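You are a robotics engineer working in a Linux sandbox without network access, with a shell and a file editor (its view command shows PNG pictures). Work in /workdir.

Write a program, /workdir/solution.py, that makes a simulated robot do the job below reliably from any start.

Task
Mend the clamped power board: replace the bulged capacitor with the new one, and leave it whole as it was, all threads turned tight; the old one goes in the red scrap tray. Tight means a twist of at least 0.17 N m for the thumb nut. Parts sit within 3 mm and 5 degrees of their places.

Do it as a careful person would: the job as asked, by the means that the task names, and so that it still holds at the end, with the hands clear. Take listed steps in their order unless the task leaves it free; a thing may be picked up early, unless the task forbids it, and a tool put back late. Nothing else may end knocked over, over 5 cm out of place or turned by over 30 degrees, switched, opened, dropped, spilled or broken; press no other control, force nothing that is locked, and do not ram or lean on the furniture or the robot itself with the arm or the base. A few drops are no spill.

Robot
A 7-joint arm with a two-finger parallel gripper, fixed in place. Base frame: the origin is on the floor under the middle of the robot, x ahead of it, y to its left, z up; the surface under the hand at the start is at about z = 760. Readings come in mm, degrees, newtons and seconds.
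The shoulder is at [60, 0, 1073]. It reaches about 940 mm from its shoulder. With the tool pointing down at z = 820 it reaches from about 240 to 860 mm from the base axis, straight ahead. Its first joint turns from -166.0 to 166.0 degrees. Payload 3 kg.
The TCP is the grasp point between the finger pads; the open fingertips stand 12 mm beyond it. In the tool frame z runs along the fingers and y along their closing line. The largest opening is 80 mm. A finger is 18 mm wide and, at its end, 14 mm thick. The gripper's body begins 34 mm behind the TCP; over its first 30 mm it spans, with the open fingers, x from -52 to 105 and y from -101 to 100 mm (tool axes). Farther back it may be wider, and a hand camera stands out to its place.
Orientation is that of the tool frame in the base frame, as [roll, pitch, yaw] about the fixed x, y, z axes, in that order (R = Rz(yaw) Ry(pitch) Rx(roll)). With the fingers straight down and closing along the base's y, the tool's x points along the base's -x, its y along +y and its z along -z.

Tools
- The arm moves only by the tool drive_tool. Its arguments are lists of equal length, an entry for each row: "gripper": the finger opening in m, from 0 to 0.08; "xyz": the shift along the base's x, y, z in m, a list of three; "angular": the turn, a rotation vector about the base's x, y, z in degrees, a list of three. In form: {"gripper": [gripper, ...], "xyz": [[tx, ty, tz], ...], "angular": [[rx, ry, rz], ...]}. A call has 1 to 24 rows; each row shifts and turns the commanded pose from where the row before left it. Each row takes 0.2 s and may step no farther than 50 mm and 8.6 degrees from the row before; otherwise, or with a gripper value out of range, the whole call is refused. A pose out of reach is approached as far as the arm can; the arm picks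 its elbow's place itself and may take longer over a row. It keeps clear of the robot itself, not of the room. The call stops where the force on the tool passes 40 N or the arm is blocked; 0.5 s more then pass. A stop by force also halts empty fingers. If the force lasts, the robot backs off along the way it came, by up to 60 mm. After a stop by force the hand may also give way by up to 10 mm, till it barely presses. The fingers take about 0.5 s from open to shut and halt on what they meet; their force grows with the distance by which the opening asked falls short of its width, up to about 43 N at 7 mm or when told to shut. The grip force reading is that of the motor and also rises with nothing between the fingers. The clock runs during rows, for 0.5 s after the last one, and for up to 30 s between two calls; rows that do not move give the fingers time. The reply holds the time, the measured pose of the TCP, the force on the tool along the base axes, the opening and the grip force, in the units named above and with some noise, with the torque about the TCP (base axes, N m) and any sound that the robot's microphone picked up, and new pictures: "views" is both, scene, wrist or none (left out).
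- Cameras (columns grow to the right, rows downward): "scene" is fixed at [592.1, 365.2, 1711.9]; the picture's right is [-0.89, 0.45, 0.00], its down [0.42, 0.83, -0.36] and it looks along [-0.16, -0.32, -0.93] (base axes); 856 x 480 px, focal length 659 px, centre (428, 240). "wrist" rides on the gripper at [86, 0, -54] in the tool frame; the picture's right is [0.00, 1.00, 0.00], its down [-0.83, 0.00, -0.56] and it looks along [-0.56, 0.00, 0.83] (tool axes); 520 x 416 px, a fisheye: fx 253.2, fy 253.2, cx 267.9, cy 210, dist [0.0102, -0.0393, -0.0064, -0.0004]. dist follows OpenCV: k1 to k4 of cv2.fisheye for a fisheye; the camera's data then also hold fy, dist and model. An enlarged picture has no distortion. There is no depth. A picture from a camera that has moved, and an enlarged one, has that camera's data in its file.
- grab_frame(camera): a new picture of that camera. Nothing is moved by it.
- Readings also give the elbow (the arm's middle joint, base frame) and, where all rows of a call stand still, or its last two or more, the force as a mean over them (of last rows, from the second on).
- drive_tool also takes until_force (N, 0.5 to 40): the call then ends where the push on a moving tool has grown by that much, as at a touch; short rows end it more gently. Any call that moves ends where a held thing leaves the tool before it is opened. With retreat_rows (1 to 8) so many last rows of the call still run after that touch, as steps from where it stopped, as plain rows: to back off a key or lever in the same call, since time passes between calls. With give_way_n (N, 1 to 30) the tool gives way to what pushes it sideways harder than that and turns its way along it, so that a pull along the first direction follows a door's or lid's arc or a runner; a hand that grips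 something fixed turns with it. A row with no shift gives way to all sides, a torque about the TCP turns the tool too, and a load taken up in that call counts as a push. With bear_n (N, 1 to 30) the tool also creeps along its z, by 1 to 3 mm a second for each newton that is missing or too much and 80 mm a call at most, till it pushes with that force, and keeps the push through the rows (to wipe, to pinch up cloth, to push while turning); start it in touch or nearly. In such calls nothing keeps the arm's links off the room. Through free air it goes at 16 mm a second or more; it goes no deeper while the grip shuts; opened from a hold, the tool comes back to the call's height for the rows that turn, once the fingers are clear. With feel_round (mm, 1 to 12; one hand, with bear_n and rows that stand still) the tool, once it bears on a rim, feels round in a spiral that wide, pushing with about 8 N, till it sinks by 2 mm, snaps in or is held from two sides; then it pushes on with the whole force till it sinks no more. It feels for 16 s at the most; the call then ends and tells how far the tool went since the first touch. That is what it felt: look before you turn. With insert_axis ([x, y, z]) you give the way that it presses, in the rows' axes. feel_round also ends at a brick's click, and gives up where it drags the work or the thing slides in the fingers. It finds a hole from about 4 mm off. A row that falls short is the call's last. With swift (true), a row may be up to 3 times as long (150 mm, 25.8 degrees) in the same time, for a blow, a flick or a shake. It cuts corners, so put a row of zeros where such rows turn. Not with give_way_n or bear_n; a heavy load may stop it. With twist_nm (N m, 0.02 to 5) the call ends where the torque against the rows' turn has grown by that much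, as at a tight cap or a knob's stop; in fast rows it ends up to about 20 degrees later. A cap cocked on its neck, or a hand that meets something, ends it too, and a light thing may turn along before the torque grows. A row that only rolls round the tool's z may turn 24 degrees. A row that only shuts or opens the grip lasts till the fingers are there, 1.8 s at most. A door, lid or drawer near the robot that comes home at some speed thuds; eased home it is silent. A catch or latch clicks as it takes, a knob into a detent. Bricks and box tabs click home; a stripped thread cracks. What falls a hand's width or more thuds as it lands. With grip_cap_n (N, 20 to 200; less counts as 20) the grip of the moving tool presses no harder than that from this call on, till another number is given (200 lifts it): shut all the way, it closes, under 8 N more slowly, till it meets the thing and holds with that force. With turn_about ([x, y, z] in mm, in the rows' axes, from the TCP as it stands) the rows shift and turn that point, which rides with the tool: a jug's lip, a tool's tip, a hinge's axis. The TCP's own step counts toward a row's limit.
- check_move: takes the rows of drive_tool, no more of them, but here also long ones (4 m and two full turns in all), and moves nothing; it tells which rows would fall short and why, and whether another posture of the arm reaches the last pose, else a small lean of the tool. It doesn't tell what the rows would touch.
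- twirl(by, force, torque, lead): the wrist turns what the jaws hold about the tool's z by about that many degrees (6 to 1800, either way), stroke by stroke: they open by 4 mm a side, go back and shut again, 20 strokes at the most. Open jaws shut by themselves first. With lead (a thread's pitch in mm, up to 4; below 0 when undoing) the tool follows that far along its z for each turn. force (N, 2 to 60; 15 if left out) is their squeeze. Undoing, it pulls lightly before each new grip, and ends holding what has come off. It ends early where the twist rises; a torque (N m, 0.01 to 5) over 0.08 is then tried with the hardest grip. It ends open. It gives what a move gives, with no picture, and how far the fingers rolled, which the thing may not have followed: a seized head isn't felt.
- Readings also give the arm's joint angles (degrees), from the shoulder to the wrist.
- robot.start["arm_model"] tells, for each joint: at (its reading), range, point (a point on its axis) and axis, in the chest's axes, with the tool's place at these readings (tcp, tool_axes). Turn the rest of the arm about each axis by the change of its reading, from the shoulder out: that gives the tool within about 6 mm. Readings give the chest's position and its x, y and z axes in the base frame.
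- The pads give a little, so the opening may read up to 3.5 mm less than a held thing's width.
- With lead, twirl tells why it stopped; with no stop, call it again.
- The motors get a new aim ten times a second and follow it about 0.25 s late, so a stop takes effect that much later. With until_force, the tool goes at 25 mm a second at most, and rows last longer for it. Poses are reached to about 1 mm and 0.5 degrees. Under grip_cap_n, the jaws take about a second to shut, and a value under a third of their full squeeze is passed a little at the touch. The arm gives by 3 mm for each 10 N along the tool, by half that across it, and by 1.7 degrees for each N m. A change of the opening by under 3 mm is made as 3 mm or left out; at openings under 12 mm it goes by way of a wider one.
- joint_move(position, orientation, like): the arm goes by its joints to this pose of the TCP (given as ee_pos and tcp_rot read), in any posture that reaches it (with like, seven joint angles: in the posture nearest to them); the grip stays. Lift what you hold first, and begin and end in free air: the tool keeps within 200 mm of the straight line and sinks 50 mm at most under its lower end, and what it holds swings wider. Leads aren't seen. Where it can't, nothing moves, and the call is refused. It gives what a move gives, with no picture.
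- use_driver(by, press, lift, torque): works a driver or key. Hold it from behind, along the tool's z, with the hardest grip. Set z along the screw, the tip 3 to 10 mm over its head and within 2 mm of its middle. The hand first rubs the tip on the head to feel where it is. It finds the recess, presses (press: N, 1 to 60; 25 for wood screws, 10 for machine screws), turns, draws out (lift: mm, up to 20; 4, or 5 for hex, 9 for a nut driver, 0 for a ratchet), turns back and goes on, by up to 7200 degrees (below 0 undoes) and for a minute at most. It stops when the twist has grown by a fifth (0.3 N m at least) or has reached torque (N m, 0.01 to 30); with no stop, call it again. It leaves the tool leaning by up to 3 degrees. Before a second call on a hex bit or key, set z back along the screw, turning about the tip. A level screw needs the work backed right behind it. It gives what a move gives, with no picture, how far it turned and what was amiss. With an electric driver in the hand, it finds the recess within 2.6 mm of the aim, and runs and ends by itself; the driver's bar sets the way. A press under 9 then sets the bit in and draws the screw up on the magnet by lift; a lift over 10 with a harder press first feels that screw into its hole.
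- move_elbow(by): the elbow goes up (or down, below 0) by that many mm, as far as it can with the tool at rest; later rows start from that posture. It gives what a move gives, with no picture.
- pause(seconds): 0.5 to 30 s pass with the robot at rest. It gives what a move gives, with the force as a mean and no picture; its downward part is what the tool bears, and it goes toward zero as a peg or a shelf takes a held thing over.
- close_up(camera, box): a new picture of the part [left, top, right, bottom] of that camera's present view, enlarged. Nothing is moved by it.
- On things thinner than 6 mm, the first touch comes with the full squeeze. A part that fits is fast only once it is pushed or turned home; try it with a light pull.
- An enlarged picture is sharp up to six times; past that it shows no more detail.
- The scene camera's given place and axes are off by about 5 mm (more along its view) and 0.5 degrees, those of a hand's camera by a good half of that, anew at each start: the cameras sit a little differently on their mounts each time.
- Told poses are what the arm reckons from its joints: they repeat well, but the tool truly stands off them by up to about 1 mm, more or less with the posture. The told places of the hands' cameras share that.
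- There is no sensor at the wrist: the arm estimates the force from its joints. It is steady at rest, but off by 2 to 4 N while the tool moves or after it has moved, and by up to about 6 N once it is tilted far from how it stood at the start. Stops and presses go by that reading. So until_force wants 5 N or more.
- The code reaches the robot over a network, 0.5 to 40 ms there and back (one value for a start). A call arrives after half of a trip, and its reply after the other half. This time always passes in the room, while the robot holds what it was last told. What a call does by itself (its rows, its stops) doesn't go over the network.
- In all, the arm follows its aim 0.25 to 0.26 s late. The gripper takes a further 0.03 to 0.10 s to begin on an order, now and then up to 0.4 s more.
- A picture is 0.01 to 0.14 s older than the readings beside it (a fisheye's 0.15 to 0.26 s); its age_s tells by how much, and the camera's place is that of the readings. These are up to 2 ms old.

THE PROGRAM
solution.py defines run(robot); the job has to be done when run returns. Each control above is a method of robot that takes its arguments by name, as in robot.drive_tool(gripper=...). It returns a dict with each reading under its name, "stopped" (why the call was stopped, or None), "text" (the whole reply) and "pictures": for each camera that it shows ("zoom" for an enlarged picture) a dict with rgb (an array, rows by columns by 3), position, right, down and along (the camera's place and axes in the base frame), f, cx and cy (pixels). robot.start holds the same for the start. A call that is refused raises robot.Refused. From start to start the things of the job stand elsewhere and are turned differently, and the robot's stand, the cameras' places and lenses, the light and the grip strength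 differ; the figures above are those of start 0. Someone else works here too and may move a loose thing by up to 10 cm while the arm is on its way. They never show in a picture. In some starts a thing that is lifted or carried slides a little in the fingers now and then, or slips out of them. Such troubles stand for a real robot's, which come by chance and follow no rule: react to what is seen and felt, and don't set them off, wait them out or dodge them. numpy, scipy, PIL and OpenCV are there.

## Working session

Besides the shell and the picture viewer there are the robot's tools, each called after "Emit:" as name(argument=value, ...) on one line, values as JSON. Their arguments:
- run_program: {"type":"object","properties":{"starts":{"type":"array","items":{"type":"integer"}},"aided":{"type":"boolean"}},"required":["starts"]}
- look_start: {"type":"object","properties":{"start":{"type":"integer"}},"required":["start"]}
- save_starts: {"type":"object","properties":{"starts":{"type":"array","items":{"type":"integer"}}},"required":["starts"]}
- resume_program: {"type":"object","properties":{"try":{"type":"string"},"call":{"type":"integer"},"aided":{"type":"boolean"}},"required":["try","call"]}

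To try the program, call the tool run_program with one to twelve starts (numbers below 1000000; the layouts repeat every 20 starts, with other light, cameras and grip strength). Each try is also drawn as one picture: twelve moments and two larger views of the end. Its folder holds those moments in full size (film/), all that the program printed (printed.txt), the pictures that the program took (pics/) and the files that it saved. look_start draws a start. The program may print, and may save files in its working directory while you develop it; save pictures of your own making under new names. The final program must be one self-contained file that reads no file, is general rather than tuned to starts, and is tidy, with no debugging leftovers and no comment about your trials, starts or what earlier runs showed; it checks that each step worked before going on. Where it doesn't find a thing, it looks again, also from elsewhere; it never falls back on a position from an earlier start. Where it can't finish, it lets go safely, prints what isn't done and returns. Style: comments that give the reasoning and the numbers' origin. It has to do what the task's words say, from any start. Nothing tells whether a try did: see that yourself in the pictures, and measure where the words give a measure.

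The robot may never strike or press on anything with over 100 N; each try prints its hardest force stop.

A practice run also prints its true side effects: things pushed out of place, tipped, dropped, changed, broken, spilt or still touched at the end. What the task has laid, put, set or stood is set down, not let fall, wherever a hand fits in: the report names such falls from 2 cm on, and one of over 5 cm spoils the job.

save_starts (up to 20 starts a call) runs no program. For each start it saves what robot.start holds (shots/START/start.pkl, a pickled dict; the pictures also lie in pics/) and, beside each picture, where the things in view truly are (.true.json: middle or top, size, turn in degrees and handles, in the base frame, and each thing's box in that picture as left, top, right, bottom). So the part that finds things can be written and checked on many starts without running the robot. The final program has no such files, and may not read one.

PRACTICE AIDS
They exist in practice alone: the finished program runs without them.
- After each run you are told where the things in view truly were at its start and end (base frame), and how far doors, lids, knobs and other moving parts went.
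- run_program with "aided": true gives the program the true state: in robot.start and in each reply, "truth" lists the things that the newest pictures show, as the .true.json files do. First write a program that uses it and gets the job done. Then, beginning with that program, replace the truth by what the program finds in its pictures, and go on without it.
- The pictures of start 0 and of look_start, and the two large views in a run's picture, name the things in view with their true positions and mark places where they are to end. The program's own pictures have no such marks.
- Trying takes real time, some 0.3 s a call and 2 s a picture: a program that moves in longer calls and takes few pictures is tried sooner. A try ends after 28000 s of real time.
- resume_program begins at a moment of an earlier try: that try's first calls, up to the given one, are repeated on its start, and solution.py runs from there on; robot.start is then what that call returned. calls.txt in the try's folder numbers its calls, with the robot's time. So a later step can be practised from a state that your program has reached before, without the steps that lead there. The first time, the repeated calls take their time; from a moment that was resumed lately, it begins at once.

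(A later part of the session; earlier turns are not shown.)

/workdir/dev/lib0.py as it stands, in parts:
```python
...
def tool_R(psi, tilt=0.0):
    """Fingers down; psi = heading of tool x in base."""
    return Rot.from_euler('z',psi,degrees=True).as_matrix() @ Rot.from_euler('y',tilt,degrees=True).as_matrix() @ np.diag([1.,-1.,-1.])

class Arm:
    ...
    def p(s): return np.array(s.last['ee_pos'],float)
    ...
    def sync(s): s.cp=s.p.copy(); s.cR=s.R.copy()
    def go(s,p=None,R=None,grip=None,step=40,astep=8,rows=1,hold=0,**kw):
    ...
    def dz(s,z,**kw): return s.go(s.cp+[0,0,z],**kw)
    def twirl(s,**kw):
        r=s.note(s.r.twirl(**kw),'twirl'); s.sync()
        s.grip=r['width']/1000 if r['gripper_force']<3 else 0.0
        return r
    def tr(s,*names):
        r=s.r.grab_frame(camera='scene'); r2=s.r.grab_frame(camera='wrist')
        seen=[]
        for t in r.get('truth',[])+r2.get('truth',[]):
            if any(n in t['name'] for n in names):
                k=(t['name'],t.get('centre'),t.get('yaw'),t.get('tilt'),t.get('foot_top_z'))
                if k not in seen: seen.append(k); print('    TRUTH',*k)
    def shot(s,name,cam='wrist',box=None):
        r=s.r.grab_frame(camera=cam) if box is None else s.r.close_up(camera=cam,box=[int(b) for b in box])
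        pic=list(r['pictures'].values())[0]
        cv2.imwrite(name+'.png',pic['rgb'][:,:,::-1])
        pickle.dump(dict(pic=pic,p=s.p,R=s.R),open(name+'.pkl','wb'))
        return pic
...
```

```bash
cd /workdir; ls runs; cat runs/007*/printed.txt | cut -c1-150
```

```text
002_start0
003_start0
004_start0
005_start0
006_start0
007_start0
go t 444.8 [551.9, 99.0, 890.2] [179.8, 0.1, 134.6] F [0.2, 1.0, 0.8] T [0.11, -0.2, 0.28] w 45.0 0.1 q7 59.6 | 
go t 446.5 [749.7, 28.9, 890.3] [-179.7, 0.1, 108.0] F [0.9, 0.7, -0.1] T [0.04, 0.03, 0.34] w 45.0 0.0 q7 77.5 | 
go t 447.6 [748.9, 28.5, 840.8] [-179.9, 0.2, 108.1] F [0.4, -1.0, 2.0] T [0.19, -0.15, 0.15] w 45.0 0.0 q7 77.6 | 
go t 449.4 [749.6, 29.0, 794.7] [-179.9, 0.2, 108.1] F [0.8, 1.6, 0.4] T [-0.13, 0.06, 0.23] w 45.0 0.1 q7 77.7 | 
go t 450.7 [749.1, 28.3, 795.1] [179.8, 0.0, 108.2] F [0.0, 1.3, 1.8] T [0.06, -0.24, 0.19] w 24.1 42.9 q7 77.4 | 
    TRUTH new capacitor [750.0, 28.0, 786.0] -72.0 1 [765.0, 806.0]
go t 451.5 [749.0, 28.4, 797.2] [179.9, 0.0, 108.2] F [0.1, 0.8, 1.0] T [0.1, -0.11, 0.18] w 24.1 42.9 q7 77.4 | 
go t 452.3 [748.8, 28.5, 800.3] [179.9, 0.0, 108.2] F [-0.1, -0.2, 0.8] T [0.08, -0.26, 0.24] w 24.1 42.9 q7 77.4 | 
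go t 453.0 [748.8, 28.5, 803.0] [179.9, 0.0, 108.2] F [0.6, 0.0, 0.6] T [0.15, -0.26, 0.23] w 24.1 43.2 q7 77.4 | 
    TRUTH new capacitor [749.0, 28.0, 794.0] -71.0 1 [773.0, 814.0]
    TRUTH new capacitor [750.0, 28.0, 794.0] -71.0 1 [773.0, 814.0]
go t 455.1 [748.9, 28.6, 873.1] [179.9, 0.0, 108.2] F [0.6, 0.6, 0.9] T [0.03, -0.13, 0.2] w 24.1 43.0 q7 77.6 | 
    TRUTH new capacitor [749.0, 28.0, 864.0] -71.0 1 [843.0, 884.0]
    TRUTH capacitor holder [750.0, 28.0, 768.0] -72.0 0 [760.0, 776.0]
    TRUTH new capacitor [749.0, 28.0, 864.0] -72.0 1 [843.0, 884.0]
go t 457.1 [551.6, 99.4, 875.5] [179.9, -0.1, 134.8] F [0.0, 0.4, 0.1] T [-0.07, -0.06, 0.21] w 24.1 43.2 q7 60.3 | 
    TRUTH new capacitor [553.0, 99.0, 866.0] -45.0 1 [845.0, 887.0]
go t 459.0 [552.0, 99.5, 826.7] [179.8, -0.1, 134.7] F [1.1, 1.7, 0.2] T [0.06, -0.03, 0.32] w 24.1 42.8 q7 63.0 | 
    TRUTH new capacitor [553.0, 99.0, 817.0] -45.0 1 [796.0, 838.0]
--- offset 2.5 0
go t 460.1 [553.6, 97.2, 822.1] [179.9, -0.2, 134.7] F [1.4, 0.9, -0.2] T [0.04, 0.09, 0.34] w 24.1 43.2 q7 62.9 | 
   at [2.500e+00 1.000e-01 8.221e+02]
go t 462.1 [553.5, 97.3, 820.2] [179.9, -0.2, 134.7] F [-0.5, 0.5, -0.1] T [0.1, -0.24, 0.21] w 24.1 43.3 q7 63.0 | stopped in row 7: the force on the
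   at [2.400e+00 1.000e-01 8.202e+02]
    TRUTH new capacitor [555.0, 97.0, 811.0] -45.0 1 [790.0, 831.0]
go t 463.1 [553.6, 97.2, 824.8] [179.8, -0.1, 134.7] F [0.5, 0.2, -0.8] T [0.04, 0.07, 0.27] w 24.1 42.7 q7 62.7 | 
--- offset 1.5 0
go t 464.0 [553.1, 98.3, 821.9] [179.9, -0.2, 134.7] F [0.6, 0.7, 0.1] T [0.23, 0.01, 0.22] w 24.1 43.2 q7 63.0 | 
   at [1.400e+00 6.000e-01 8.219e+02]
go t 465.9 [553.0, 98.8, 820.3] [179.9, -0.2, 134.7] F [0.3, 0.8, 1.1] T [0.16, -0.03, 0.13] w 24.1 43.0 q7 63.1 | stopped in row 6: the force on the 
   at [1.000e+00 8.000e-01 8.203e+02]
    TRUTH new capacitor [554.0, 98.0, 811.0] -45.0 1 [790.0, 831.0]
go t 466.9 [553.1, 98.5, 824.9] [179.8, -0.1, 134.7] F [-0.6, 1.0, 0.7] T [-0.04, -0.2, 0.2] w 24.1 43.0 q7 62.9 | 
--- offset 0.8 0
go t 467.9 [551.9, 98.8, 822.5] [179.9, -0.3, 134.7] F [2.3, 0.2, 0.6] T [0.1, -0.02, 0.29] w 24.1 43.6 q7 62.9 | 
   at [2.000e-01 1.000e-01 8.225e+02]
go t 468.6 [552.3, 98.6, 822.1] [179.9, -0.2, 134.7] F [-3.9, -4.7, 5.2] T [-0.1, 0.02, 0.21] w 24.1 43.4 q7 63.1 | stopped in row 1: the force on the
   at [6.000e-01 2.000e-01 8.221e+02]
    TRUTH new capacitor [552.0, 98.0, 812.0] -44.0 3 [791.0, 834.0]
    TRUTH new capacitor [553.0, 99.0, 813.0] -44.0 3 [792.0, 834.0]
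go t 469.4 [552.8, 99.3, 825.2] [179.8, -0.1, 134.7] F [0.0, -0.2, -0.2] T [0.12, -0.03, 0.18] w 24.1 42.3 q7 62.9 | 
--- offset 0 0
go t 470.4 [551.5, 99.2, 822.0] [-180.0, -0.1, 134.7] F [-1.4, -2.5, 1.2] T [0.08, 0.03, 0.04] w 24.1 42.9 q7 63.3 | 
   at [-4.00e-01  1.00e-01  8.22e+02]
go t 472.1 [551.5, 98.8, 820.0] [179.9, -0.1, 134.7] F [-0.2, -0.4, 2.1] T [0.03, -0.1, 0.16] w 24.1 43.0 q7 63.2 | stopped in row 6: the force on the
   at [-1.0e-01 -2.0e-01  8.2e+02]
    TRUTH new capacitor [552.0, 98.0, 811.0] -44.0 3 [790.0, 832.0]
go t 473.2 [552.1, 99.4, 825.3] [179.8, -0.1, 134.7] F [0.9, 1.0, -0.7] T [-0.04, -0.04, -0.01] w 24.1 43.1 q7 62.9 | 
--- offset -0.8 0
go t 474.3 [551.2, 100.3, 821.9] [179.9, -0.2, 134.8] F [-3.5, -5.2, 11.0] T [-0.62, 0.44, 0.29] w 24.1 42.7 q7 63.1 | 
   at [-1.300e+00  6.000e-01  8.219e+02]
go t 475.1 [551.4, 100.2, 822.2] [179.8, -0.2, 134.8] F [1.4, 1.6, -0.3] T [0.02, 0.11, 0.22] w 24.1 43.1 q7 63.1 | stopped in row 1: the force on the
   at [-1.100e+00  7.000e-01  8.222e+02]
    TRUTH new capacitor [552.0, 100.0, 813.0] -45.0 1 [792.0, 833.0]
    TRUTH new capacitor [552.0, 100.0, 812.0] -45.0 1 [792.0, 833.0]
go t 476.0 [551.4, 100.2, 824.3] [179.8, -0.2, 134.7] F [1.9, 1.1, -0.3] T [-0.03, -0.04, 0.08] w 24.1 43.4 q7 63.0 | 
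--- offset -1.5 0
go t 476.9 [550.8, 100.6, 822.2] [179.9, -0.2, 134.7] F [0.9, 1.3, 0.9] T [-0.25, -0.1, 0.17] w 24.1 43.3 q7 63.2 | 
   at [-1.800e+00  6.000e-01  8.222e+02]
go t 477.9 [550.9, 100.1, 821.8] [179.9, -0.2, 134.7] F [1.9, -0.3, 0.8] T [0.18, 0.0, -0.02] w 24.1 43.4 q7 63.1 | stopped in row 2: the force on the
   at [-1.400e+00  3.000e-01  8.218e+02]
    TRUTH new capacitor [552.0, 100.0, 812.0] -45.0 1 [792.0, 833.0]
go t 479.0 [551.1, 100.4, 824.6] [179.8, -0.1, 134.7] F [1.5, 0.3, 0.3] T [-0.04, 0.07, 0.35] w 24.1 43.5 q7 63.0 | 
--- offset -2.5 0
go t 479.9 [549.7, 101.2, 821.8] [179.9, -0.1, 134.7] F [-0.2, -2.1, 4.1] T [0.11, 0.36, 0.19] w 24.1 43.3 q7 63.3 | 
   at [-3.000e+00  2.000e-01  8.218e+02]
go t 481.2 [549.9, 100.3, 821.8] [179.9, -0.1, 134.7] F [1.7, -1.5, 1.7] T [0.1, 0.11, 0.49] w 24.1 42.8 q7 63.2 | stopped in row 4: the force on the 
   at [-2.300e+00 -3.000e-01  8.218e+02]
    TRUTH new capacitor [551.0, 99.0, 812.0] -45.0 1 [791.0, 833.0]
go t 482.3 [550.1, 101.8, 824.9] [179.8, -0.1, 134.7] F [1.3, -0.2, 0.0] T [0.14, 0.09, 0.37] w 24.1 42.9 q7 63.2 | 
--- offset 0 1.5
go t 483.2 [552.6, 100.5, 821.5] [179.9, -0.2, 134.7] F [0.2, 0.2, 1.0] T [-0.09, -0.17, 0.22] w 24.1 43.0 q7 63.1 | 
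   at [-5.000e-01  1.800e+00  8.215e+02]
go t 485.1 [552.3, 100.5, 820.0] [179.9, -0.2, 134.7] F [0.1, -0.9, 2.3] T [0.26, -0.07, 0.27] w 24.1 43.6 q7 63.2 | stopped in row 7: the force on th
   at [-7.0e-01  1.6e+00  8.2e+02]
    TRUTH new capacitor [554.0, 100.0, 811.0] -45.0 1 [790.0, 831.0]
go t 486.1 [552.5, 100.5, 824.7] [179.8, -0.1, 134.7] F [0.4, 0.0, -0.1] T [0.12, -0.13, 0.15] w 24.1 43.1 q7 63.0 | 
--- offset 0 0.8
go t 487.0 [551.9, 99.8, 821.7] [179.9, -0.2, 134.7] F [0.7, 1.0, -0.2] T [-0.02, -0.01, 0.16] w 24.1 42.5 q7 63.0 | 
   at [-5.000e-01  8.000e-01  8.217e+02]
go t 489.0 [552.3, 100.4, 820.0] [179.9, -0.2, 134.7] F [0.9, 0.1, 0.3] T [0.09, 0.07, 0.21] w 24.1 42.6 q7 63.1 | stopped in row 7: the force on the 
   at [-6.0e-01  1.5e+00  8.2e+02]
    TRUTH new capacitor [554.0, 100.0, 811.0] -45.0 1 [790.0, 831.0]
go t 490.0 [552.1, 100.3, 824.9] [179.9, -0.2, 134.7] F [-0.1, 0.2, -0.6] T [0.2, -0.07, 0.0] w 24.1 42.6 q7 62.9 | 
--- offset 0 -0.8
go t 490.9 [551.8, 99.1, 821.7] [179.9, -0.2, 134.7] F [0.6, 0.0, 0.1] T [0.19, 0.14, 0.14] w 24.1 43.2 q7 62.9 | 
   at [-1.000e-01  2.000e-01  8.217e+02]
go t 492.9 [551.3, 98.8, 820.0] [179.9, -0.2, 134.7] F [0.8, 0.1, 1.4] T [0.14, -0.09, 0.2] w 24.1 43.0 q7 62.9 | stopped in row 7: the force on the t
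   at [-2.0e-01 -4.0e-01  8.2e+02]
    TRUTH new capacitor [553.0, 98.0, 811.0] -45.0 1 [790.0, 831.0]
go t 493.9 [551.5, 99.1, 824.7] [179.8, -0.1, 134.7] F [1.5, 0.9, 0.8] T [0.0, 0.08, 0.22] w 24.1 43.0 q7 62.7 | 
--- offset 0 -1.5
go t 494.8 [550.9, 98.4, 822.0] [179.8, -0.1, 134.7] F [2.0, 0.9, -1.0] T [0.08, 0.13, 0.33] w 24.1 43.6 q7 62.8 | 
   at [-2.00e-01 -9.00e-01  8.22e+02]
go t 496.8 [550.5, 98.3, 820.0] [179.9, -0.2, 134.7] F [2.1, 0.6, 0.0] T [0.05, 0.02, 0.18] w 24.1 43.5 q7 62.9 | stopped in row 7: the force on the t
   at [-4.0e-01 -1.3e+00  8.2e+02]
    TRUTH new capacitor [552.0, 98.0, 811.0] -45.0 1 [790.0, 831.0]
go t 497.8 [550.5, 98.6, 824.8] [179.8, -0.2, 134.7] F [1.8, 1.3, -0.5] T [0.1, -0.06, 0.25] w 24.1 42.8 q7 62.6 | 
```

```bash
cd /workdir; grep -n "" runs/007_start0/calls.txt | sed -n '119,146p' | tr '\n' ';'; cat > dev/e6.py <<'E'
import io, contextlib
def run(robot):
    np.set_printoptions(suppress=True)
    a=Arm(robot)
    c=np.array([550.0,99.5,0]); th=-45
    B=Rot.from_euler('z',th,degrees=True).as_matrix()
    W=lambda x,y,z: c+B@[x,y,z]
    a.grip=0
    R=tool_R(th+180)
    for k,(dx,dy,dth) in enumerate([(0,0,0),(0.6,0,0),(1.2,0,0),(1.8,0,0),(-0.6,0,0),(-1.2,0,0),(-1.8,0,0),(0,0.6,0),(0,1.2,0),(0,1.8,0),(0,-0.6,0),(0,-1.2,0),(0,-1.8,0),(0,0,3),(0,0,6),(0,0,10),(0,0,-3),(0,0,-6),(0,0,-10)]):
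        with contextlib.redirect_stdout(io.StringIO()):
            a.go(W(dx,dy,826),tool_R(th+180+dth)); 
            a.go(W(dx,dy,823.5),hold=1); p1=np.round(B.T@(a.p-c),1)
            r=a.go(W(dx,dy,812),step=0.7,until_force=5); p2=np.round(B.T@(a.p-c),1)
        print('off',dx,dy,dth,'from',p1,'to',p2,r['wrist_force'],r['text'].count('heard')); a.tr('new cap')
        with contextlib.redirect_stdout(io.StringIO()):
            a.cp=W(dx,dy,a.p[2]); a.cR=tool_R(th+180+dth)
            a.go(W(dx,dy,826),step=3)
E
cat dev/lib0.py dev/e6.py > solution.py
```

```text
119:119 444.8 s drive_tool;120:120 446.5 s drive_tool;121:121 447.6 s drive_tool;122:122 447.7 s grab_frame;123:123 447.8 s close_up;124:124 449.4 s drive_tool;125:125 450.7 s drive_tool;126:126 450.7 s grab_frame;127:127 450.8 s grab_frame;128:128 451.5 s drive_tool;129:129 452.3 s drive_tool;130:130 453.0 s drive_tool;131:131 453.1 s grab_frame;132:132 453.1 s grab_frame;133:133 455.1 s drive_tool;134:134 455.1 s grab_frame;135:135 455.2 s grab_frame;136:136 455.2 s close_up;137:137 457.1 s drive_tool;138:138 457.2 s grab_frame;139:139 457.2 s grab_frame;140:140 459.0 s drive_tool;141:141 459.0 s grab_frame;142:142 459.1 s grab_frame;143:143 459.1 s close_up;144:144 460.1 s drive_tool;145:145 462.1 s drive_tool;146:146 462.1 s grab_frame;
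```

Emit:
resume_program(try="007_start0", call=140, aided=true)

```text
start 0: the program ran to its end; ended at 547 s after 114 calls; force stops 0; side effects: rc new is still touched; picture: runs/008_start0/film.png
truly, at the start (base frame, mm): hold-down bar middle [552.0, 99.0, 830.0], turned -45.0 degrees; new capacitor middle [749.0, 28.0, 785.0], turned -72.0 degrees; thumb nut middle [485.0, 165.0, 841.0], turned -45.0 degrees; thumb nut middle [618.0, 33.0, 841.0], turned -45.0 degrees; bulged capacitor middle [552.0, 99.0, 806.0], turned -45.0 degrees; scrap top [407.0, 272.0, 764.0], turned -45.0 degrees; red scrap tray middle [407.0, 272.0, 775.0], turned -45.0 degrees; small parts cabinet middle [647.0, 350.0, 884.0], turned 135.0 degrees
truly, at the end (base frame, mm): hold-down bar middle [348.0, 163.0, 764.0], turned -45.0 degrees; new capacitor middle [551.0, 99.0, 816.0], turned -54.0 degrees; thumb nut middle [481.0, 28.0, 767.0], turned 130.0 degrees; thumb nut middle [528.0, -18.0, 767.0], turned -48.0 degrees; bulged capacitor middle [388.0, 259.0, 776.0], turned -126.0 degrees; scrap top [407.0, 272.0, 764.0], turned -45.0 degrees; capacitor holder middle [750.0, 28.0, 768.0], turned -72.0 degrees; red scrap tray middle [407.0, 272.0, 775.0], turned -45.0 degrees; small parts cabinet middle [647.0, 350.0, 884.0], turned 135.0 degrees
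91.0, 833.0]
off 1.8 0 0 from [  1.1   0.4 823.6] to [  0.4   0.4 822. ] [-0.2, -0.4, 0.4] 0
    TRUTH new capacitor [552.0, 99.0, 812.0] -44.0 1 [792.0, 833.0]
off -0.6 0 0 from [ -0.8   0.4 824. ] to [  0.1   0.5 819.9] [3.2, 0.6, 1.6] 0
    TRUTH new capacitor [552.0, 99.0, 810.0] -44.0 1 [790.0, 831.0]
off -1.2 0 0 from [ -1.3   0.5 823.8] to [ -0.8   0.4 819.9] [2.0, 0.4, 2.0] 0
    TRUTH new capacitor [551.0, 99.0, 810.0] -45.0 1 [789.0, 831.0]
off -1.8 0 0 from [ -2.    0.  823.5] to [ -1.1   0.1 820.2] [1.6, -0.1, 2.0] 0
    TRUTH new capacitor [551.0, 100.0, 811.0] -45.0 2 [790.0, 832.0]
off 0 0.6 0 from [ -0.6   0.5 823.8] to [ -1.1   0.4 821.7] [-0.7, 1.9, 1.2] 0
    TRUTH new capacitor [551.0, 99.0, 812.0] -45.0 2 [791.0, 833.0]
off 0 1.2 0 from [ -0.6   1.4 823.7] to [ -0.7   1.  822.1] [-0.1, 0.5, 0.1] 0
    TRUTH new capacitor [552.0, 100.0, 813.0] -45.0 2 [792.0, 834.0]
off 0 1.8 0 from [ -0.7   2.1 822.9] to [ -0.8   1.1 822.1] [-0.1, 0.9, -0.6] 0
    TRUTH new capacitor [552.0, 100.0, 813.0] -45.0 2 [792.0, 834.0]
off 0 -0.6 0 from [ -0.8  -0.6 823.1] to [ -0.8   0.4 820.1] [2.1, 2.7, 1.0] 0
    TRUTH new capacitor [551.0, 100.0, 811.0] -45.0 2 [790.0, 832.0]
off 0 -1.2 0 from [ -0.5  -0.8 823.8] to [ -1.1   0.6 821.5] [2.7, 2.6, 0.1] 0
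    TRUTH new capacitor [551.0, 99.0, 812.0] -45.0 2 [791.0, 833.0]
off 0 -1.8 0 from [ -0.3  -1.3 823.8] to [ -0.3  -1.4 819.8] [1.7, 0.2, 1.6] 0
    TRUTH new capacitor [550.0, 98.0, 811.0] -45.0 2 [790.0, 832.0]
off 0 0 3 from [ -0.6   0.1 823.9] to [ -0.7   0.4 821.5] [1.8, 2.0, 0.3] 0
    TRUTH new capacitor [552.0, 99.0, 812.0] -42.0 2 [791.0, 833.0]
off 0 0 6 from [ -0.6   0.6 823.3] to [ -0.3   0.4 821.5] [-3.4, -0.7, 8.0] 0
    TRUTH new capacitor [552.0, 99.0, 813.0] -39.0 2 [792.0, 834.0]
    TRUTH new capacitor [552.0, 100.0, 813.0] -39.0 2 [792.0, 834.0]
off 0 0 10 from [ -0.1  -0.1 823.4] to [  0.    0.8 819.7] [1.7, -0.2, 0.8] 0
    TRUTH new capacitor [552.0, 99.0, 810.0] -35.0 2 [789.0, 831.0]
off 0 0 -3 from [ -0.1   0.3 823.6] to [ -0.4   0.1 821.6] [0.1, 0.9, 0.6] 0
    TRUTH new capacitor [551.0, 99.0, 812.0] -47.0 1 [791.0, 833.0]
    TRUTH new capacitor [551.0, 99.0, 812.0] -47.0 1 [792.0, 833.0]
off 0 0 -6 from [ -0.2   0.2 823.8] to [ -0.4   0.2 821.8] [0.2, 1.5, 2.0] 0
    TRUTH new capacitor [551.0, 99.0, 812.0] -50.0 1 [792.0, 833.0]
off 0 0 -10 from [ -0.4   0.1 823.6] to [ -1.1   0.2 821.6] [-0.3, 1.0, 1.5] 0
    TRUTH new capacitor [550.0, 99.0, 812.0] -54.0 1 [791.0, 833.0]
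```

```bash
cd /workdir; cat runs/008*/printed.txt | cut -c1-150
```

```text
off 0 0 0 from [ -0.2   0.1 823.6] to [  0.1   0.7 820.2] [0.7, 0.0, 1.8] 0
    TRUTH new capacitor [552.0, 99.0, 811.0] -44.0 1 [790.0, 831.0]
off 0.6 0 0 from [  0.4  -0.2 823.7] to [  0.2   0.2 821.9] [0.0, 1.1, 2.0] 0
    TRUTH new capacitor [551.0, 99.0, 812.0] -44.0 1 [792.0, 833.0]
off 1.2 0 0 from [  1.1   0.4 823.9] to [  0.7   0.4 822. ] [-0.6, 2.1, 2.1] 0
    TRUTH new capacitor [552.0, 99.0, 812.0] -44.0 1 [791.0, 833.0]
off 1.8 0 0 from [  1.1   0.4 823.6] to [  0.4   0.4 822. ] [-0.2, -0.4, 0.4] 0
    TRUTH new capacitor [552.0, 99.0, 812.0] -44.0 1 [792.0, 833.0]
off -0.6 0 0 from [ -0.8   0.4 824. ] to [  0.1   0.5 819.9] [3.2, 0.6, 1.6] 0
    TRUTH new capacitor [552.0, 99.0, 810.0] -44.0 1 [790.0, 831.0]
off -1.2 0 0 from [ -1.3   0.5 823.8] to [ -0.8   0.4 819.9] [2.0, 0.4, 2.0] 0
    TRUTH new capacitor [551.0, 99.0, 810.0] -45.0 1 [789.0, 831.0]
off -1.8 0 0 from [ -2.    0.  823.5] to [ -1.1   0.1 820.2] [1.6, -0.1, 2.0] 0
    TRUTH new capacitor [551.0, 100.0, 811.0] -45.0 2 [790.0, 832.0]
off 0 0.6 0 from [ -0.6   0.5 823.8] to [ -1.1   0.4 821.7] [-0.7, 1.9, 1.2] 0
    TRUTH new capacitor [551.0, 99.0, 812.0] -45.0 2 [791.0, 833.0]
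off 0 1.2 0 from [ -0.6   1.4 823.7] to [ -0.7   1.  822.1] [-0.1, 0.5, 0.1] 0
    TRUTH new capacitor [552.0, 100.0, 813.0] -45.0 2 [792.0, 834.0]
off 0 1.8 0 from [ -0.7   2.1 822.9] to [ -0.8   1.1 822.1] [-0.1, 0.9, -0.6] 0
    TRUTH new capacitor [552.0, 100.0, 813.0] -45.0 2 [792.0, 834.0]
off 0 -0.6 0 from [ -0.8  -0.6 823.1] to [ -0.8   0.4 820.1] [2.1, 2.7, 1.0] 0
    TRUTH new capacitor [551.0, 100.0, 811.0] -45.0 2 [790.0, 832.0]
off 0 -1.2 0 from [ -0.5  -0.8 823.8] to [ -1.1   0.6 821.5] [2.7, 2.6, 0.1] 0
    TRUTH new capacitor [551.0, 99.0, 812.0] -45.0 2 [791.0, 833.0]
off 0 -1.8 0 from [ -0.3  -1.3 823.8] to [ -0.3  -1.4 819.8] [1.7, 0.2, 1.6] 0
    TRUTH new capacitor [550.0, 98.0, 811.0] -45.0 2 [790.0, 832.0]
off 0 0 3 from [ -0.6   0.1 823.9] to [ -0.7   0.4 821.5] [1.8, 2.0, 0.3] 0
    TRUTH new capacitor [552.0, 99.0, 812.0] -42.0 2 [791.0, 833.0]
off 0 0 6 from [ -0.6   0.6 823.3] to [ -0.3   0.4 821.5] [-3.4, -0.7, 8.0] 0
    TRUTH new capacitor [552.0, 99.0, 813.0] -39.0 2 [792.0, 834.0]
    TRUTH new capacitor [552.0, 100.0, 813.0] -39.0 2 [792.0, 834.0]
off 0 0 10 from [ -0.1  -0.1 823.4] to [  0.    0.8 819.7] [1.7, -0.2, 0.8] 0
    TRUTH new capacitor [552.0, 99.0, 810.0] -35.0 2 [789.0, 831.0]
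off 0 0 -3 from [ -0.1   0.3 823.6] to [ -0.4   0.1 821.6] [0.1, 0.9, 0.6] 0
    TRUTH new capacitor [551.0, 99.0, 812.0] -47.0 1 [791.0, 833.0]
    TRUTH new capacitor [551.0, 99.0, 812.0] -47.0 1 [792.0, 833.0]
off 0 0 -6 from [ -0.2   0.2 823.8] to [ -0.4   0.2 821.8] [0.2, 1.5, 2.0] 0
    TRUTH new capacitor [551.0, 99.0, 812.0] -50.0 1 [792.0, 833.0]
off 0 0 -10 from [ -0.4   0.1 823.6] to [ -1.1   0.2 821.6] [-0.3, 1.0, 1.5] 0
    TRUTH new capacitor [550.0, 99.0, 812.0] -54.0 1 [791.0, 833.0]
```

```bash
cd /workdir; cat > dev/e6.py <<'E'
import io, contextlib
def run(robot):
    np.set_printoptions(suppress=True)
    a=Arm(robot)
    c=np.array([550.0,99.5,0]); th=-45
    B=Rot.from_euler('z',th,degrees=True).as_matrix()
    W=lambda x,y,z: c+B@[x,y,z]
    a.grip=0
    R=tool_R(th+180)
    for k,(dx,dy,dth) in enumerate([(0,0.3,0),(1.2,0.3,0),(-1.5,0.3,0),(0,1.6,0),(0,-1.0,0),(0,0.3,4),(0,0.3,-8)]):
        print('off',dx,dy,dth)
        with contextlib.redirect_stdout(io.StringIO()):
            a.go(W(dx,dy,826),tool_R(th+180+dth)); 
        for z in np.arange(824,808,-1.5):
            with contextlib.redirect_stdout(io.StringIO()):
                r=a.go(W(dx,dy,z),rows=2,hold=1)
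            print('  ',z,np.round(B.T@(a.p-c),1),np.round(B.T@r['wrist_force'],1),r.get('heard',''),r['stopped'] or '')
            if r['stopped']: break
        a.tr('new cap')
        with contextlib.redirect_stdout(io.StringIO()):
            a.go(W(dx,dy,826),step=1.5)
        a.tr('new cap')
E
cat dev/lib0.py dev/e6.py > solution.py
```

```text
(no output)
```

Emit:
resume_program(try="007_start0", call=140, aided=true)

```text
start 0: the program ran to its end; ended at 575 s after 119 calls; force stops 0; side effects: rc new is still touched; picture: runs/009_start0/film.png
truly, at the start (base frame, mm): hold-down bar middle [552.0, 99.0, 830.0], turned -45.0 degrees; new capacitor middle [749.0, 28.0, 785.0], turned -72.0 degrees; thumb nut middle [485.0, 165.0, 841.0], turned -45.0 degrees; thumb nut middle [618.0, 33.0, 841.0], turned -45.0 degrees; bulged capacitor middle [552.0, 99.0, 806.0], turned -45.0 degrees; scrap top [407.0, 272.0, 764.0], turned -45.0 degrees; red scrap tray middle [407.0, 272.0, 775.0], turned -45.0 degrees; small parts cabinet middle [647.0, 350.0, 884.0], turned 135.0 degrees
truly, at the end (base frame, mm): hold-down bar middle [348.0, 163.0, 764.0], turned -45.0 degrees; new capacitor middle [552.0, 98.0, 806.0], turned -46.0 degrees; thumb nut middle [481.0, 28.0, 767.0], turned 130.0 degrees; thumb nut middle [528.0, -18.0, 767.0], turned -48.0 degrees; bulged capacitor middle [388.0, 259.0, 776.0], turned -126.0 degrees; scrap top [407.0, 272.0, 764.0], turned -45.0 degrees; capacitor holder middle [750.0, 28.0, 768.0], turned -72.0 degrees; red scrap tray middle [407.0, 272.0, 775.0], turned -45.0 degrees; small parts cabinet middle [647.0, 350.0, 884.0], turned 135.0 degrees
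. ]  
   813.5 [  0.6   0.4 815. ] [-2.5 -5.  15.6] snap 
   812.0 [  0.6   0.4 815. ] [-3.  -5.8 18.2]  
   810.5 [  0.6   0.4 815. ] [-4.1 -7.5 23. ]  
   809.0 [  0.6   0.4 815. ] [-4.5 -8.3 25.4]  
    TRUTH new capacitor [552.0, 99.0, 806.0] -45.0 1 [785.0, 826.0]
    TRUTH new capacitor [552.0, 99.0, 811.0] -44.0 1 [791.0, 832.0]
    TRUTH new capacitor [552.0, 99.0, 812.0] -44.0 1 [791.0, 832.0]
off 0 -1.0 0
   824.0 [  0.4   0.3 820.8] [0.7 3.7 3.8]  
   822.5 [  0.5   0.4 819.9] [0.5 3.7 4.1]  
   821.0 [  0.6   0.4 819.7] [0.1 3.  6.4]  
   819.5 [  0.6   0.4 818.2] [-0.8  1.8  8.9]  
   818.0 [  0.4   0.2 817.7] [-1.1  0.9 10.9]  
   816.5 [  0.4   0.2 817.2] [-1.7  0.3 12.9]  
   815.0 [  0.5   0.4 814.8] [-1.5  1.3 10.5] snap 
   813.5 [  0.5   0.4 814.8] [-2.4 -0.1 14.9]  
   812.0 [  0.4   0.4 814.8] [-2.8 -1.  17.5]  
   810.5 [  0.4   0.4 814.8] [-3.9 -2.5 22.3]  
   809.0 [  0.4   0.4 814.7] [-4.2 -3.3 24.7]  
    TRUTH new capacitor [552.0, 99.0, 805.0] -45.0 0 [785.0, 826.0]
    TRUTH new capacitor [552.0, 99.0, 811.0] -45.0 0 [791.0, 832.0]
    TRUTH new capacitor [552.0, 99.0, 811.0] -44.0 0 [791.0, 832.0]
off 0 0.3 4
   824.0 [  0.4   0.3 820.8] [ 2.8 -0.9  7.2]  
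   822.5 [  0.4   0.3 820.8] [1.7 0.3 9.5]  
   821.0 [  0.7   0.1 819.8] [ 0.5 -0.6 11.5]  
   819.5 [  0.8   0.2 819.7] [ 1.1 -3.1 14.5]  
   818.0 [  0.8   0.2 819.6] [-0.1 -4.5 19.6]  
   816.5 [  0.8   0.2 819.6] [-0.9 -3.2 21.4]  
   815.0 [  0.8   0.2 819.6] [-1.8 -4.5 26.3]  
   813.5 [  0.8   0.3 819.3] [-2.4 -5.1 28.6]  
   812.0 [  1.1   0.4 818.1] [-3.3 -5.4 30.5]  
   810.5 [  1.1   0.4 818. ] [-3.7 -6.2 33.3]  
   809.0 [  1.1   0.6 817.7] [-4.6 -7.3 37.8]  
    TRUTH new capacitor [552.0, 99.0, 809.0] -42.0 1 [788.0, 830.0]
    TRUTH new capacitor [552.0, 99.0, 809.0] -42.0 1 [788.0, 830.0]
off 0 0.3 -8
   824.0 [ -0.    0.7 819.9] [-1.6 -0.5  7.3]  
   822.5 [ -0.    0.7 819.9] [-2.3 -2.1 12.1]  
   821.0 [ -0.    0.7 819.8] [-2.8 -3.  14.7]  
   819.5 [  0.    0.8 819.7] [-3.6 -4.2 19.3]  
   818.0 [  0.1   1.  819.3] [-4.  -3.8 21.3]  
   816.5 [  0.1   0.9 819.3] [-2.4 -4.7 24.2]  
   815.0 [  1.1   0.5 817.9] [ 0.  -6.4 25.8]  
   813.5 [  1.3   0.4 817.8] [-3.1 -6.8 29.2]  
   812.0 [  1.4   0.6 817.1] [-0.8 -6.6 29.2]  
   810.5 [  1.6   0.6 816.8] [-1.3 -7.5 32.2]  
   809.0 [  1.8   0.6 813.1] [-0.8 -9.1 28.2] snap 
    TRUTH new capacitor [552.0, 98.0, 806.0] -47.0 4 [785.0, 827.0]
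    TRUTH new capacitor [552.0, 98.0, 806.0] -46.0 3 [785.0, 827.0]
```

```bash
cd /workdir; cat runs/009*/printed.txt | cut -c1-150 | head -60
```

```text
off 0 0.3 0
   824.0 [ -0.5   0.6 824. ] [ 1.9  0.8 -0.2]  
   822.5 [ -0.5   0.6 822.4] [ 1.8  0.6 -0.4]  
   821.0 [ -0.3   0.8 821.7] [3.7 0.4 0.9]  
   819.5 [  0.1   0.6 820.5] [2.9 0.5 2.5]  
   818.0 [  0.1   0.7 820.1] [ 2.  -0.3  5.6]  
   816.5 [  0.1   0.8 819.2] [ 1.4 -0.8  9.5]  
   815.0 [  0.3   0.7 818.2] [ 1.  -1.   9.6]  
   813.5 [  0.1   0.7 817.8] [ 0.4 -1.6 11.7]  
   812.0 [  0.1   0.6 817.1] [-0.4 -2.3 14.2]  
   810.5 [  0.3   0.4 815.3] [ 0.1 -2.5 13.5] snap 
   809.0 [  0.3   0.3 815.2] [-1.2 -4.2 18.4]  
    TRUTH new capacitor [552.0, 99.0, 806.0] -45.0 0 [785.0, 826.0]
    TRUTH new capacitor [552.0, 99.0, 815.0] -45.0 1 [795.0, 836.0]
    TRUTH new capacitor [552.0, 99.0, 816.0] -45.0 1 [795.0, 836.0]
off 1.2 0.3 0
   824.0 [  1.3   0.2 823.3] [-0.2  2.1  0.6]  
   822.5 [  0.6   0.6 821.5] [-1.4 -0.7  3.1]  
   821.0 [  0.6   0.6 820.5] [-0.6  0.1  3.9]  
   819.5 [  0.6   0.6 820. ] [-0.6  0.6  5.1]  
   818.0 [  0.7   0.4 819.7] [-1.1 -0.3  8.3]  
   816.5 [  0.6   0.7 819.1] [-2.1 -1.1 11.3]  
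   815.0 [  0.5   0.6 817.8] [-1.9 -1.9 12.5]  
   813.5 [  0.4   0.6 817. ] [-2.5 -2.7 15.5]  
   812.0 [  0.6   0.6 815.1] [-3.3 -2.6 12.8] snap 
   810.5 [  0.6   0.6 815.1] [-4.2 -4.1 17.8]  
   809.0 [  0.6   0.6 815.1] [-4.6 -5.  20.1]  
    TRUTH new capacitor [552.0, 99.0, 806.0] -44.0 1 [785.0, 826.0]
    TRUTH new capacitor [552.0, 99.0, 815.0] -44.0 1 [794.0, 835.0]
off -1.5 0.3 0
   824.0 [ -1.8   0.5 821.2] [-0.   1.1  2. ]  
   822.5 [ -1.4   0.4 820.3] [-0.1  1.8  1.6]  
   821.0 [ -1.3   0.5 820.2] [-1.   1.   6.9]  
   819.5 [ -1.3   0.5 820.2] [-1.6  0.1  9.4]  
   818.0 [ -1.3   0.6 820.2] [-2.5 -1.1 14.1]  
   816.5 [ -1.2   0.6 820.2] [-3.  -1.8 16.7]  
   815.0 [ -1.3   0.7 820.2] [-2.1 -2.5 20.8]  
   813.5 [ -1.1   0.8 820.2] [-4.3 -3.3 23.5]  
   812.0 [ -1.1   0.8 820.1] [-3.4 -4.2 27.8]  
   810.5 [ -1.1   0.8 820.1] [-4.4 -5.7 32.6]  
   809.0 [ -1.1   1.1 820.1] [-4.8 -6.4 35. ]  
    TRUTH new capacitor [551.0, 101.0, 811.0] -44.0 1 [790.0, 831.0]
    TRUTH new capacitor [550.0, 101.0, 813.0] -44.0 1 [792.0, 834.0]
off 0 1.6 0
   824.0 [  0.5   0.8 821.7] [ 0.7 -1.   1.9]  
   822.5 [  0.5   0.6 820.4] [ 1.8 -0.9  2.8]  
   821.0 [  0.6   0.6 819.7] [ 1.4 -1.6  4.1]  
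   819.5 [  0.6   0.7 818.9] [-0.9 -3.9  8.6]  
   818.0 [  0.6   0.5 818. ] [ 0.8 -2.8  9.8]  
   816.5 [  0.7   0.7 817.4] [ 0.6 -3.9 11.8]  
   815.0 [  0.4   0.6 817.1] [-0.1 -4.5 14. ]  
   813.5 [  0.6   0.4 815. ] [-2.5 -5.  15.6] snap 
   812.0 [  0.6   0.4 815. ] [-3.  -5.8 18.2]  
   810.5 [  0.6   0.4 815. ] [-4.1 -7.5 23. ]  
   809.0 [  0.6   0.4 815. ] [-4.5 -8.3 25.4]  
    TRUTH new capacitor [552.0, 99.0, 806.0] -45.0 1 [785.0, 826.0]
    TRUTH new capacitor [552.0, 99.0, 811.0] -44.0 1 [791.0, 832.0]
    TRUTH new capacitor [552.0, 99.0, 812.0] -44.0 1 [791.0, 832.0]
off 0 -1.0 0
   824.0 [  0.4   0.3 820.8] [0.7 3.7 3.8]  
```

```bash
cd /workdir; cat > dev/e7.py <<'E'
import io, contextlib
def run(robot):
    np.set_printoptions(suppress=True)
    a=Arm(robot)
    c=np.array([551.0,99.3,0]); th=-45
    B=Rot.from_euler('z',th,degrees=True).as_matrix()
    W=lambda x,y,z: c+B@[x,y,z]
    a.grip=0
    a.dz(7); a.sync()
    a.go(grip=45); a.dz(50); a.sync(); a.tr('new cap')
    R=tool_R(th+180)
    a.go([347.2,163.1,880],R,grip=35); a.go([347.2,163.1,790]); a.go([347.2,163.1,773],step=5); a.go(grip=0,hold=2); a.tr('bar')
    a.dz(10,step=3); a.dz(90); a.go(W(0,0,873)); a.tr('bar'); a.go(W(0,0,862),hold=1); a.shot('barheld'); a.shot('barheld_z',box=[230,0,310,64])
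    for k,(dx,dy,dth) in enumerate([(0,0,0),(1,0,0),(2,0,0),(-1,0,0),(-2,0,0),(0,1,0),(0,2,0),(0,-1,0),(0,-2,0),(0,0,0.6),(0,0,1.2),(0,0,-0.6),(0,0,-1.2)]):
        with contextlib.redirect_stdout(io.StringIO()):
            a.go(W(dx,dy,860),tool_R(th+180+dth),hold=1);  p1=np.round(B.T@(a.p-c),1)
            r=a.go(W(dx,dy,835),step=1.5,until_force=7); p2=np.round(B.T@(a.p-c),1)
        print('off',dx,dy,dth,'from',p1,'to',p2,r['tcp_rot'],r['wrist_force'],r.get('heard','')); a.tr('bar')
        with contextlib.redirect_stdout(io.StringIO()):
            a.cp=W(dx,dy,a.p[2]); a.cR=tool_R(th+180+dth)
            a.go(W(dx,dy,860),step=3)
    a.tr('bar')
E
cat dev/lib0.py dev/e7.py > solution.py; sed -n '150,156p' runs/009_start0/calls.txt
```

```text
150 470.0 s drive_tool
151 471.2 s drive_tool
152 472.3 s drive_tool
153 472.3 s grab_frame
154 472.4 s grab_frame
155 475.4 s drive_tool
156 475.4 s grab_frame
```

Emit:
resume_program(try="009_start0", call=152, aided=true)

```text
start 0: the program ran to its end; ended at 563 s after 86 calls; force stops 0; side effects: rc bar is still touched; picture: runs/010_start0/film.png
truly, at the start (base frame, mm): hold-down bar middle [552.0, 99.0, 830.0], turned -45.0 degrees; new capacitor middle [749.0, 28.0, 785.0], turned -72.0 degrees; thumb nut middle [485.0, 165.0, 841.0], turned -45.0 degrees; thumb nut middle [618.0, 33.0, 841.0], turned -45.0 degrees; bulged capacitor middle [552.0, 99.0, 806.0], turned -45.0 degrees; scrap top [407.0, 272.0, 764.0], turned -45.0 degrees; red scrap tray middle [407.0, 272.0, 775.0], turned -45.0 degrees; small parts cabinet middle [647.0, 350.0, 884.0], turned 135.0 degrees
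truly, at the end (base frame, mm): hold-down bar middle [552.0, 100.0, 852.0], turned -46.0 degrees; new capacitor middle [552.0, 99.0, 806.0], turned -45.0 degrees; thumb nut middle [481.0, 28.0, 767.0], turned 130.0 degrees; thumb nut middle [528.0, -18.0, 767.0], turned -48.0 degrees; bulged capacitor middle [388.0, 259.0, 776.0], turned -126.0 degrees; scrap top [407.0, 272.0, 764.0], turned -45.0 degrees; capacitor holder middle [750.0, 28.0, 768.0], turned -72.0 degrees; red scrap tray middle [407.0, 272.0, 775.0], turned -45.0 degrees; small parts cabinet middle [647.0, 350.0, 884.0], turned 135.0 degrees
 -0.1, 135.0] F [0.6, 0.3, 0.2] T [0.07, -0.12, 0.19] w 12.2 43.0 q7 62.2 | 
    TRUTH hold-down bar [551.0, 101.0, 865.0] -45.0 0 [861.0, 869.0]
go t 487.8 [551.4, 99.7, 862.0] [-179.9, -0.2, 135.0] F [1.1, 2.4, -0.2] T [-0.27, 0.11, 0.37] w 12.2 43.0 q7 62.9 | 
off 0 0 0 from [ -0.1   0.6 859.1] to [  0.4   0.3 838.8] [-179.9, -0.1, 135.0] [0.9, 0.3, 3.6] 
    TRUTH hold-down bar [552.0, 100.0, 830.0] -45.0 0 [826.0, 834.0]
off 1 0 0 from [  1.1   0.7 860.8] to [  1.3   0.4 838.6] [-179.9, -0.1, 135.0] [0.5, 1.2, 0.7] 
    TRUTH hold-down bar [552.0, 99.0, 830.0] -45.0 0 [826.0, 834.0]
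off 2 0 0 from [  2.3   0.5 859.8] to [  2.6   0.5 855.8] [-179.9, -0.1, 135.0] [2.8, 0.5, 2.2] 
    TRUTH hold-down bar [553.0, 98.0, 847.0] -45.0 0 [843.0, 851.0]
off -1 0 0 from [ -0.4   0.5 859.4] to [  0.4   0.4 838.8] [-179.9, 0.0, 135.0] [1.5, -0.4, 1.2] 
    TRUTH hold-down bar [551.0, 100.0, 830.0] -45.0 0 [826.0, 834.0]
off -2 0 0 from [ -1.1   0.  860. ] to [ -1.3   0.6 855.7] [-179.9, -0.1, 135.0] [2.3, 0.7, 0.4] 
    TRUTH hold-down bar [551.0, 101.0, 847.0] -45.0 0 [843.0, 851.0]
off 0 1 0 from [  0.6   0.9 859.6] to [  0.6   0.5 854.9] [-179.9, -0.1, 135.0] [1.0, 1.9, 0.7] 
    TRUTH hold-down bar [552.0, 100.0, 847.0] -45.0 0 [843.0, 851.0]
off 0 2 0 from [  0.4   1.4 860.3] to [ -0.1   2.6 855.6] [-179.9, -0.2, 135.0] [1.8, 0.1, 0.7] 
    TRUTH hold-down bar [553.0, 102.0, 847.0] -45.0 0 [843.0, 851.0]
off 0 -1 0 from [  0.3  -0.7 859.8] to [  0.7  -0.4 838.6] [-179.9, -0.1, 135.0] [1.0, 1.6, 1.9] 
    TRUTH hold-down bar [551.0, 99.0, 830.0] -45.0 0 [826.0, 834.0]
off 0 -2 0 from [  0.6  -1.9 859.6] to [  1.3  -1.  838.5] [179.9, 0.0, 135.0] [1.0, -0.5, 1.3] 
    TRUTH hold-down bar [551.0, 98.0, 830.0] -45.0 0 [826.0, 834.0]
off 0 0 0.6 from [ -0.    0.4 860.1] to [  0.6   0.4 838.5] [180.0, -0.1, 135.4] [-0.7, 1.3, 2.5] 
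    TRUTH hold-down bar [552.0, 100.0, 830.0] -45.0 0 [826.0, 834.0]
off 0 0 1.2 from [ -0.    0.4 860.5] to [  1.    0.6 851.8] [179.9, 0.5, 136.1] [-0.4, 1.5, 0.8] 
    TRUTH hold-down bar [553.0, 99.0, 844.0] -44.0 2 [835.0, 852.0]
off 0 0 -0.6 from [  0.4   0.5 859.7] to [  0.4   0.1 838.4] [-180.0, -0.4, 134.7] [0.5, -0.2, 2.3] 
    TRUTH hold-down bar [551.0, 100.0, 830.0] -45.0 0 [826.0, 834.0]
off 0 0 -1.2 from [  0.3   0.3 860. ] to [  0.8   1.2 847. ] [-179.8, -0.3, 134.1] [0.6, -0.8, 1.2] 
    TRUTH hold-down bar [553.0, 100.0, 839.0] -46.0 5 [826.0, 852.0]
    TRUTH hold-down bar [552.0, 100.0, 852.0] -46.0 5 [839.0, 865.0]
```

```bash
cd /workdir; cat runs/010*/printed.txt | cut -c1-150 | head -24
```

```text
go t 473.0 [550.4, 99.6, 815.1] [-180.0, 0.2, 135.1] F [4.5, -1.5, 1.2] T [0.17, -0.07, 0.35] w 24.1 43.1 q7 63.9 | 
go t 474.0 [550.3, 99.6, 815.0] [-180.0, 0.2, 135.1] F [1.7, -1.2, 0.3] T [0.24, 0.03, 0.24] w 45.0 0.0 q7 63.9 | 
go t 475.1 [550.2, 100.0, 865.4] [-180.0, 0.2, 135.1] F [1.7, 0.6, 0.6] T [-0.07, 0.18, 0.42] w 45.0 0.0 q7 61.0 | 
    TRUTH new capacitor [552.0, 99.0, 806.0] -45.0 0 [785.0, 826.0]
go t 477.1 [347.0, 162.8, 879.2] [-180.0, 0.3, 135.1] F [1.5, 0.4, 1.3] T [-0.1, 0.13, 0.3] w 35.3 0.1 q7 65.0 | 
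go t 478.2 [346.7, 163.2, 789.9] [-179.8, -0.1, 135.1] F [0.7, 1.2, 1.1] T [-0.03, 0.01, 0.34] w 35.3 0.0 q7 92.4 | 
go t 479.6 [347.5, 162.6, 772.7] [-179.9, -0.2, 135.0] F [1.6, 0.7, 1.9] T [-0.02, -0.08, 0.26] w 35.3 0.1 q7 97.4 | 
go t 480.9 [347.5, 162.7, 772.8] [-179.9, -0.1, 135.0] F [1.9, 0.5, 1.9] T [0.02, -0.03, 0.18] w 12.2 43.1 q7 97.4 | 
    TRUTH hold-down bar [348.0, 163.0, 764.0] -45.0 0 [760.0, 768.0]
go t 482.4 [347.2, 162.7, 782.6] [-179.9, -0.2, 135.0] F [1.4, 0.0, 0.2] T [0.31, 0.1, 0.05] w 12.2 43.3 q7 94.7 | 
go t 483.5 [346.7, 162.7, 873.3] [-179.9, -0.1, 135.0] F [-0.7, -0.2, 0.1] T [-0.01, -0.05, 0.25] w 12.2 43.1 q7 63.0 | 
go t 486.0 [550.6, 100.3, 873.5] [-179.9, -0.1, 135.0] F [0.6, 0.3, 0.2] T [0.07, -0.12, 0.19] w 12.2 43.0 q7 62.2 | 
    TRUTH hold-down bar [551.0, 101.0, 865.0] -45.0 0 [861.0, 869.0]
go t 487.8 [551.4, 99.7, 862.0] [-179.9, -0.2, 135.0] F [1.1, 2.4, -0.2] T [-0.27, 0.11, 0.37] w 12.2 43.0 q7 62.9 | 
off 0 0 0 from [ -0.1   0.6 859.1] to [  0.4   0.3 838.8] [-179.9, -0.1, 135.0] [0.9, 0.3, 3.6] 
    TRUTH hold-down bar [552.0, 100.0, 830.0] -45.0 0 [826.0, 834.0]
off 1 0 0 from [  1.1   0.7 860.8] to [  1.3   0.4 838.6] [-179.9, -0.1, 135.0] [0.5, 1.2, 0.7] 
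    TRUTH hold-down bar [552.0, 99.0, 830.0] -45.0 0 [826.0, 834.0]
off 2 0 0 from [  2.3   0.5 859.8] to [  2.6   0.5 855.8] [-179.9, -0.1, 135.0] [2.8, 0.5, 2.2] 
    TRUTH hold-down bar [553.0, 98.0, 847.0] -45.0 0 [843.0, 851.0]
off -1 0 0 from [ -0.4   0.5 859.4] to [  0.4   0.4 838.8] [-179.9, 0.0, 135.0] [1.5, -0.4, 1.2] 
    TRUTH hold-down bar [551.0, 100.0, 830.0] -45.0 0 [826.0, 834.0]
off -2 0 0 from [ -1.1   0.  860. ] to [ -1.3   0.6 855.7] [-179.9, -0.1, 135.0] [2.3, 0.7, 0.4] 
    TRUTH hold-down bar [551.0, 101.0, 847.0] -45.0 0 [843.0, 851.0]
```

```bash
cd /workdir; sed -n '153,182p' runs/010_start0/calls.txt | tr '\n' ';'; cat > dev/e8.py <<'E'
import io, contextlib
def run(robot):
    np.set_printoptions(suppress=True)
    a=Arm(robot)
    c=np.array([551.3,99.3,0]); th=-45
    B=Rot.from_euler('z',th,degrees=True).as_matrix()
    W=lambda x,y,z: c+B@[x,y,z]
    a.go(grip=35); a.dz(45); a.sync(); a.tr('bar')
    R=tool_R(th-90)
    for P,S in (([527.6,-18,0],[617.6,32.3,0]),([480.4,28,0],[484.7,165.2,0])):
        P=np.array(P);S=np.array(S)
        a.go(P+[0,0,880],R,grip=45); a.go(P+[0,0,790]); a.go(P+[0,0,773.5],step=5); a.go(grip=0,hold=2); a.tr('nut')
        a.dz(10,step=3); a.dz(95); a.go(S+[0,0,878]); a.go(S+[0,0,861],hold=1); a.tr('nut')
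        a.go(S+[0,0,848],step=1,until_force=5); a.tr('nut')
        for k in range(5):
            r=a.twirl(by=900,force=25,torque=0.3,lead=1.0); a.tr('nut')
            if r['stopped']: break
        a.go(grip=45); a.dz(30)
E
cat dev/lib0.py dev/e8.py > solution.py
```

```text
153 473.0 s drive_tool;154 474.0 s drive_tool;155 475.1 s drive_tool;156 475.1 s grab_frame;157 475.2 s grab_frame;158 477.1 s drive_tool;159 478.2 s drive_tool;160 479.6 s drive_tool;161 480.9 s drive_tool;162 481.0 s grab_frame;163 481.0 s grab_frame;164 482.4 s drive_tool;165 483.5 s drive_tool;166 486.0 s drive_tool;167 486.1 s grab_frame;168 486.1 s grab_frame;169 487.8 s drive_tool;170 487.9 s grab_frame;171 487.9 s close_up;172 488.9 s drive_tool;173 492.8 s drive_tool;174 492.9 s grab_frame;175 492.9 s grab_frame;176 495.1 s drive_tool;177 496.0 s drive_tool;178 500.0 s drive_tool;179 500.1 s grab_frame;180 500.1 s grab_frame;181 502.3 s drive_tool;182 503.2 s drive_tool;
```

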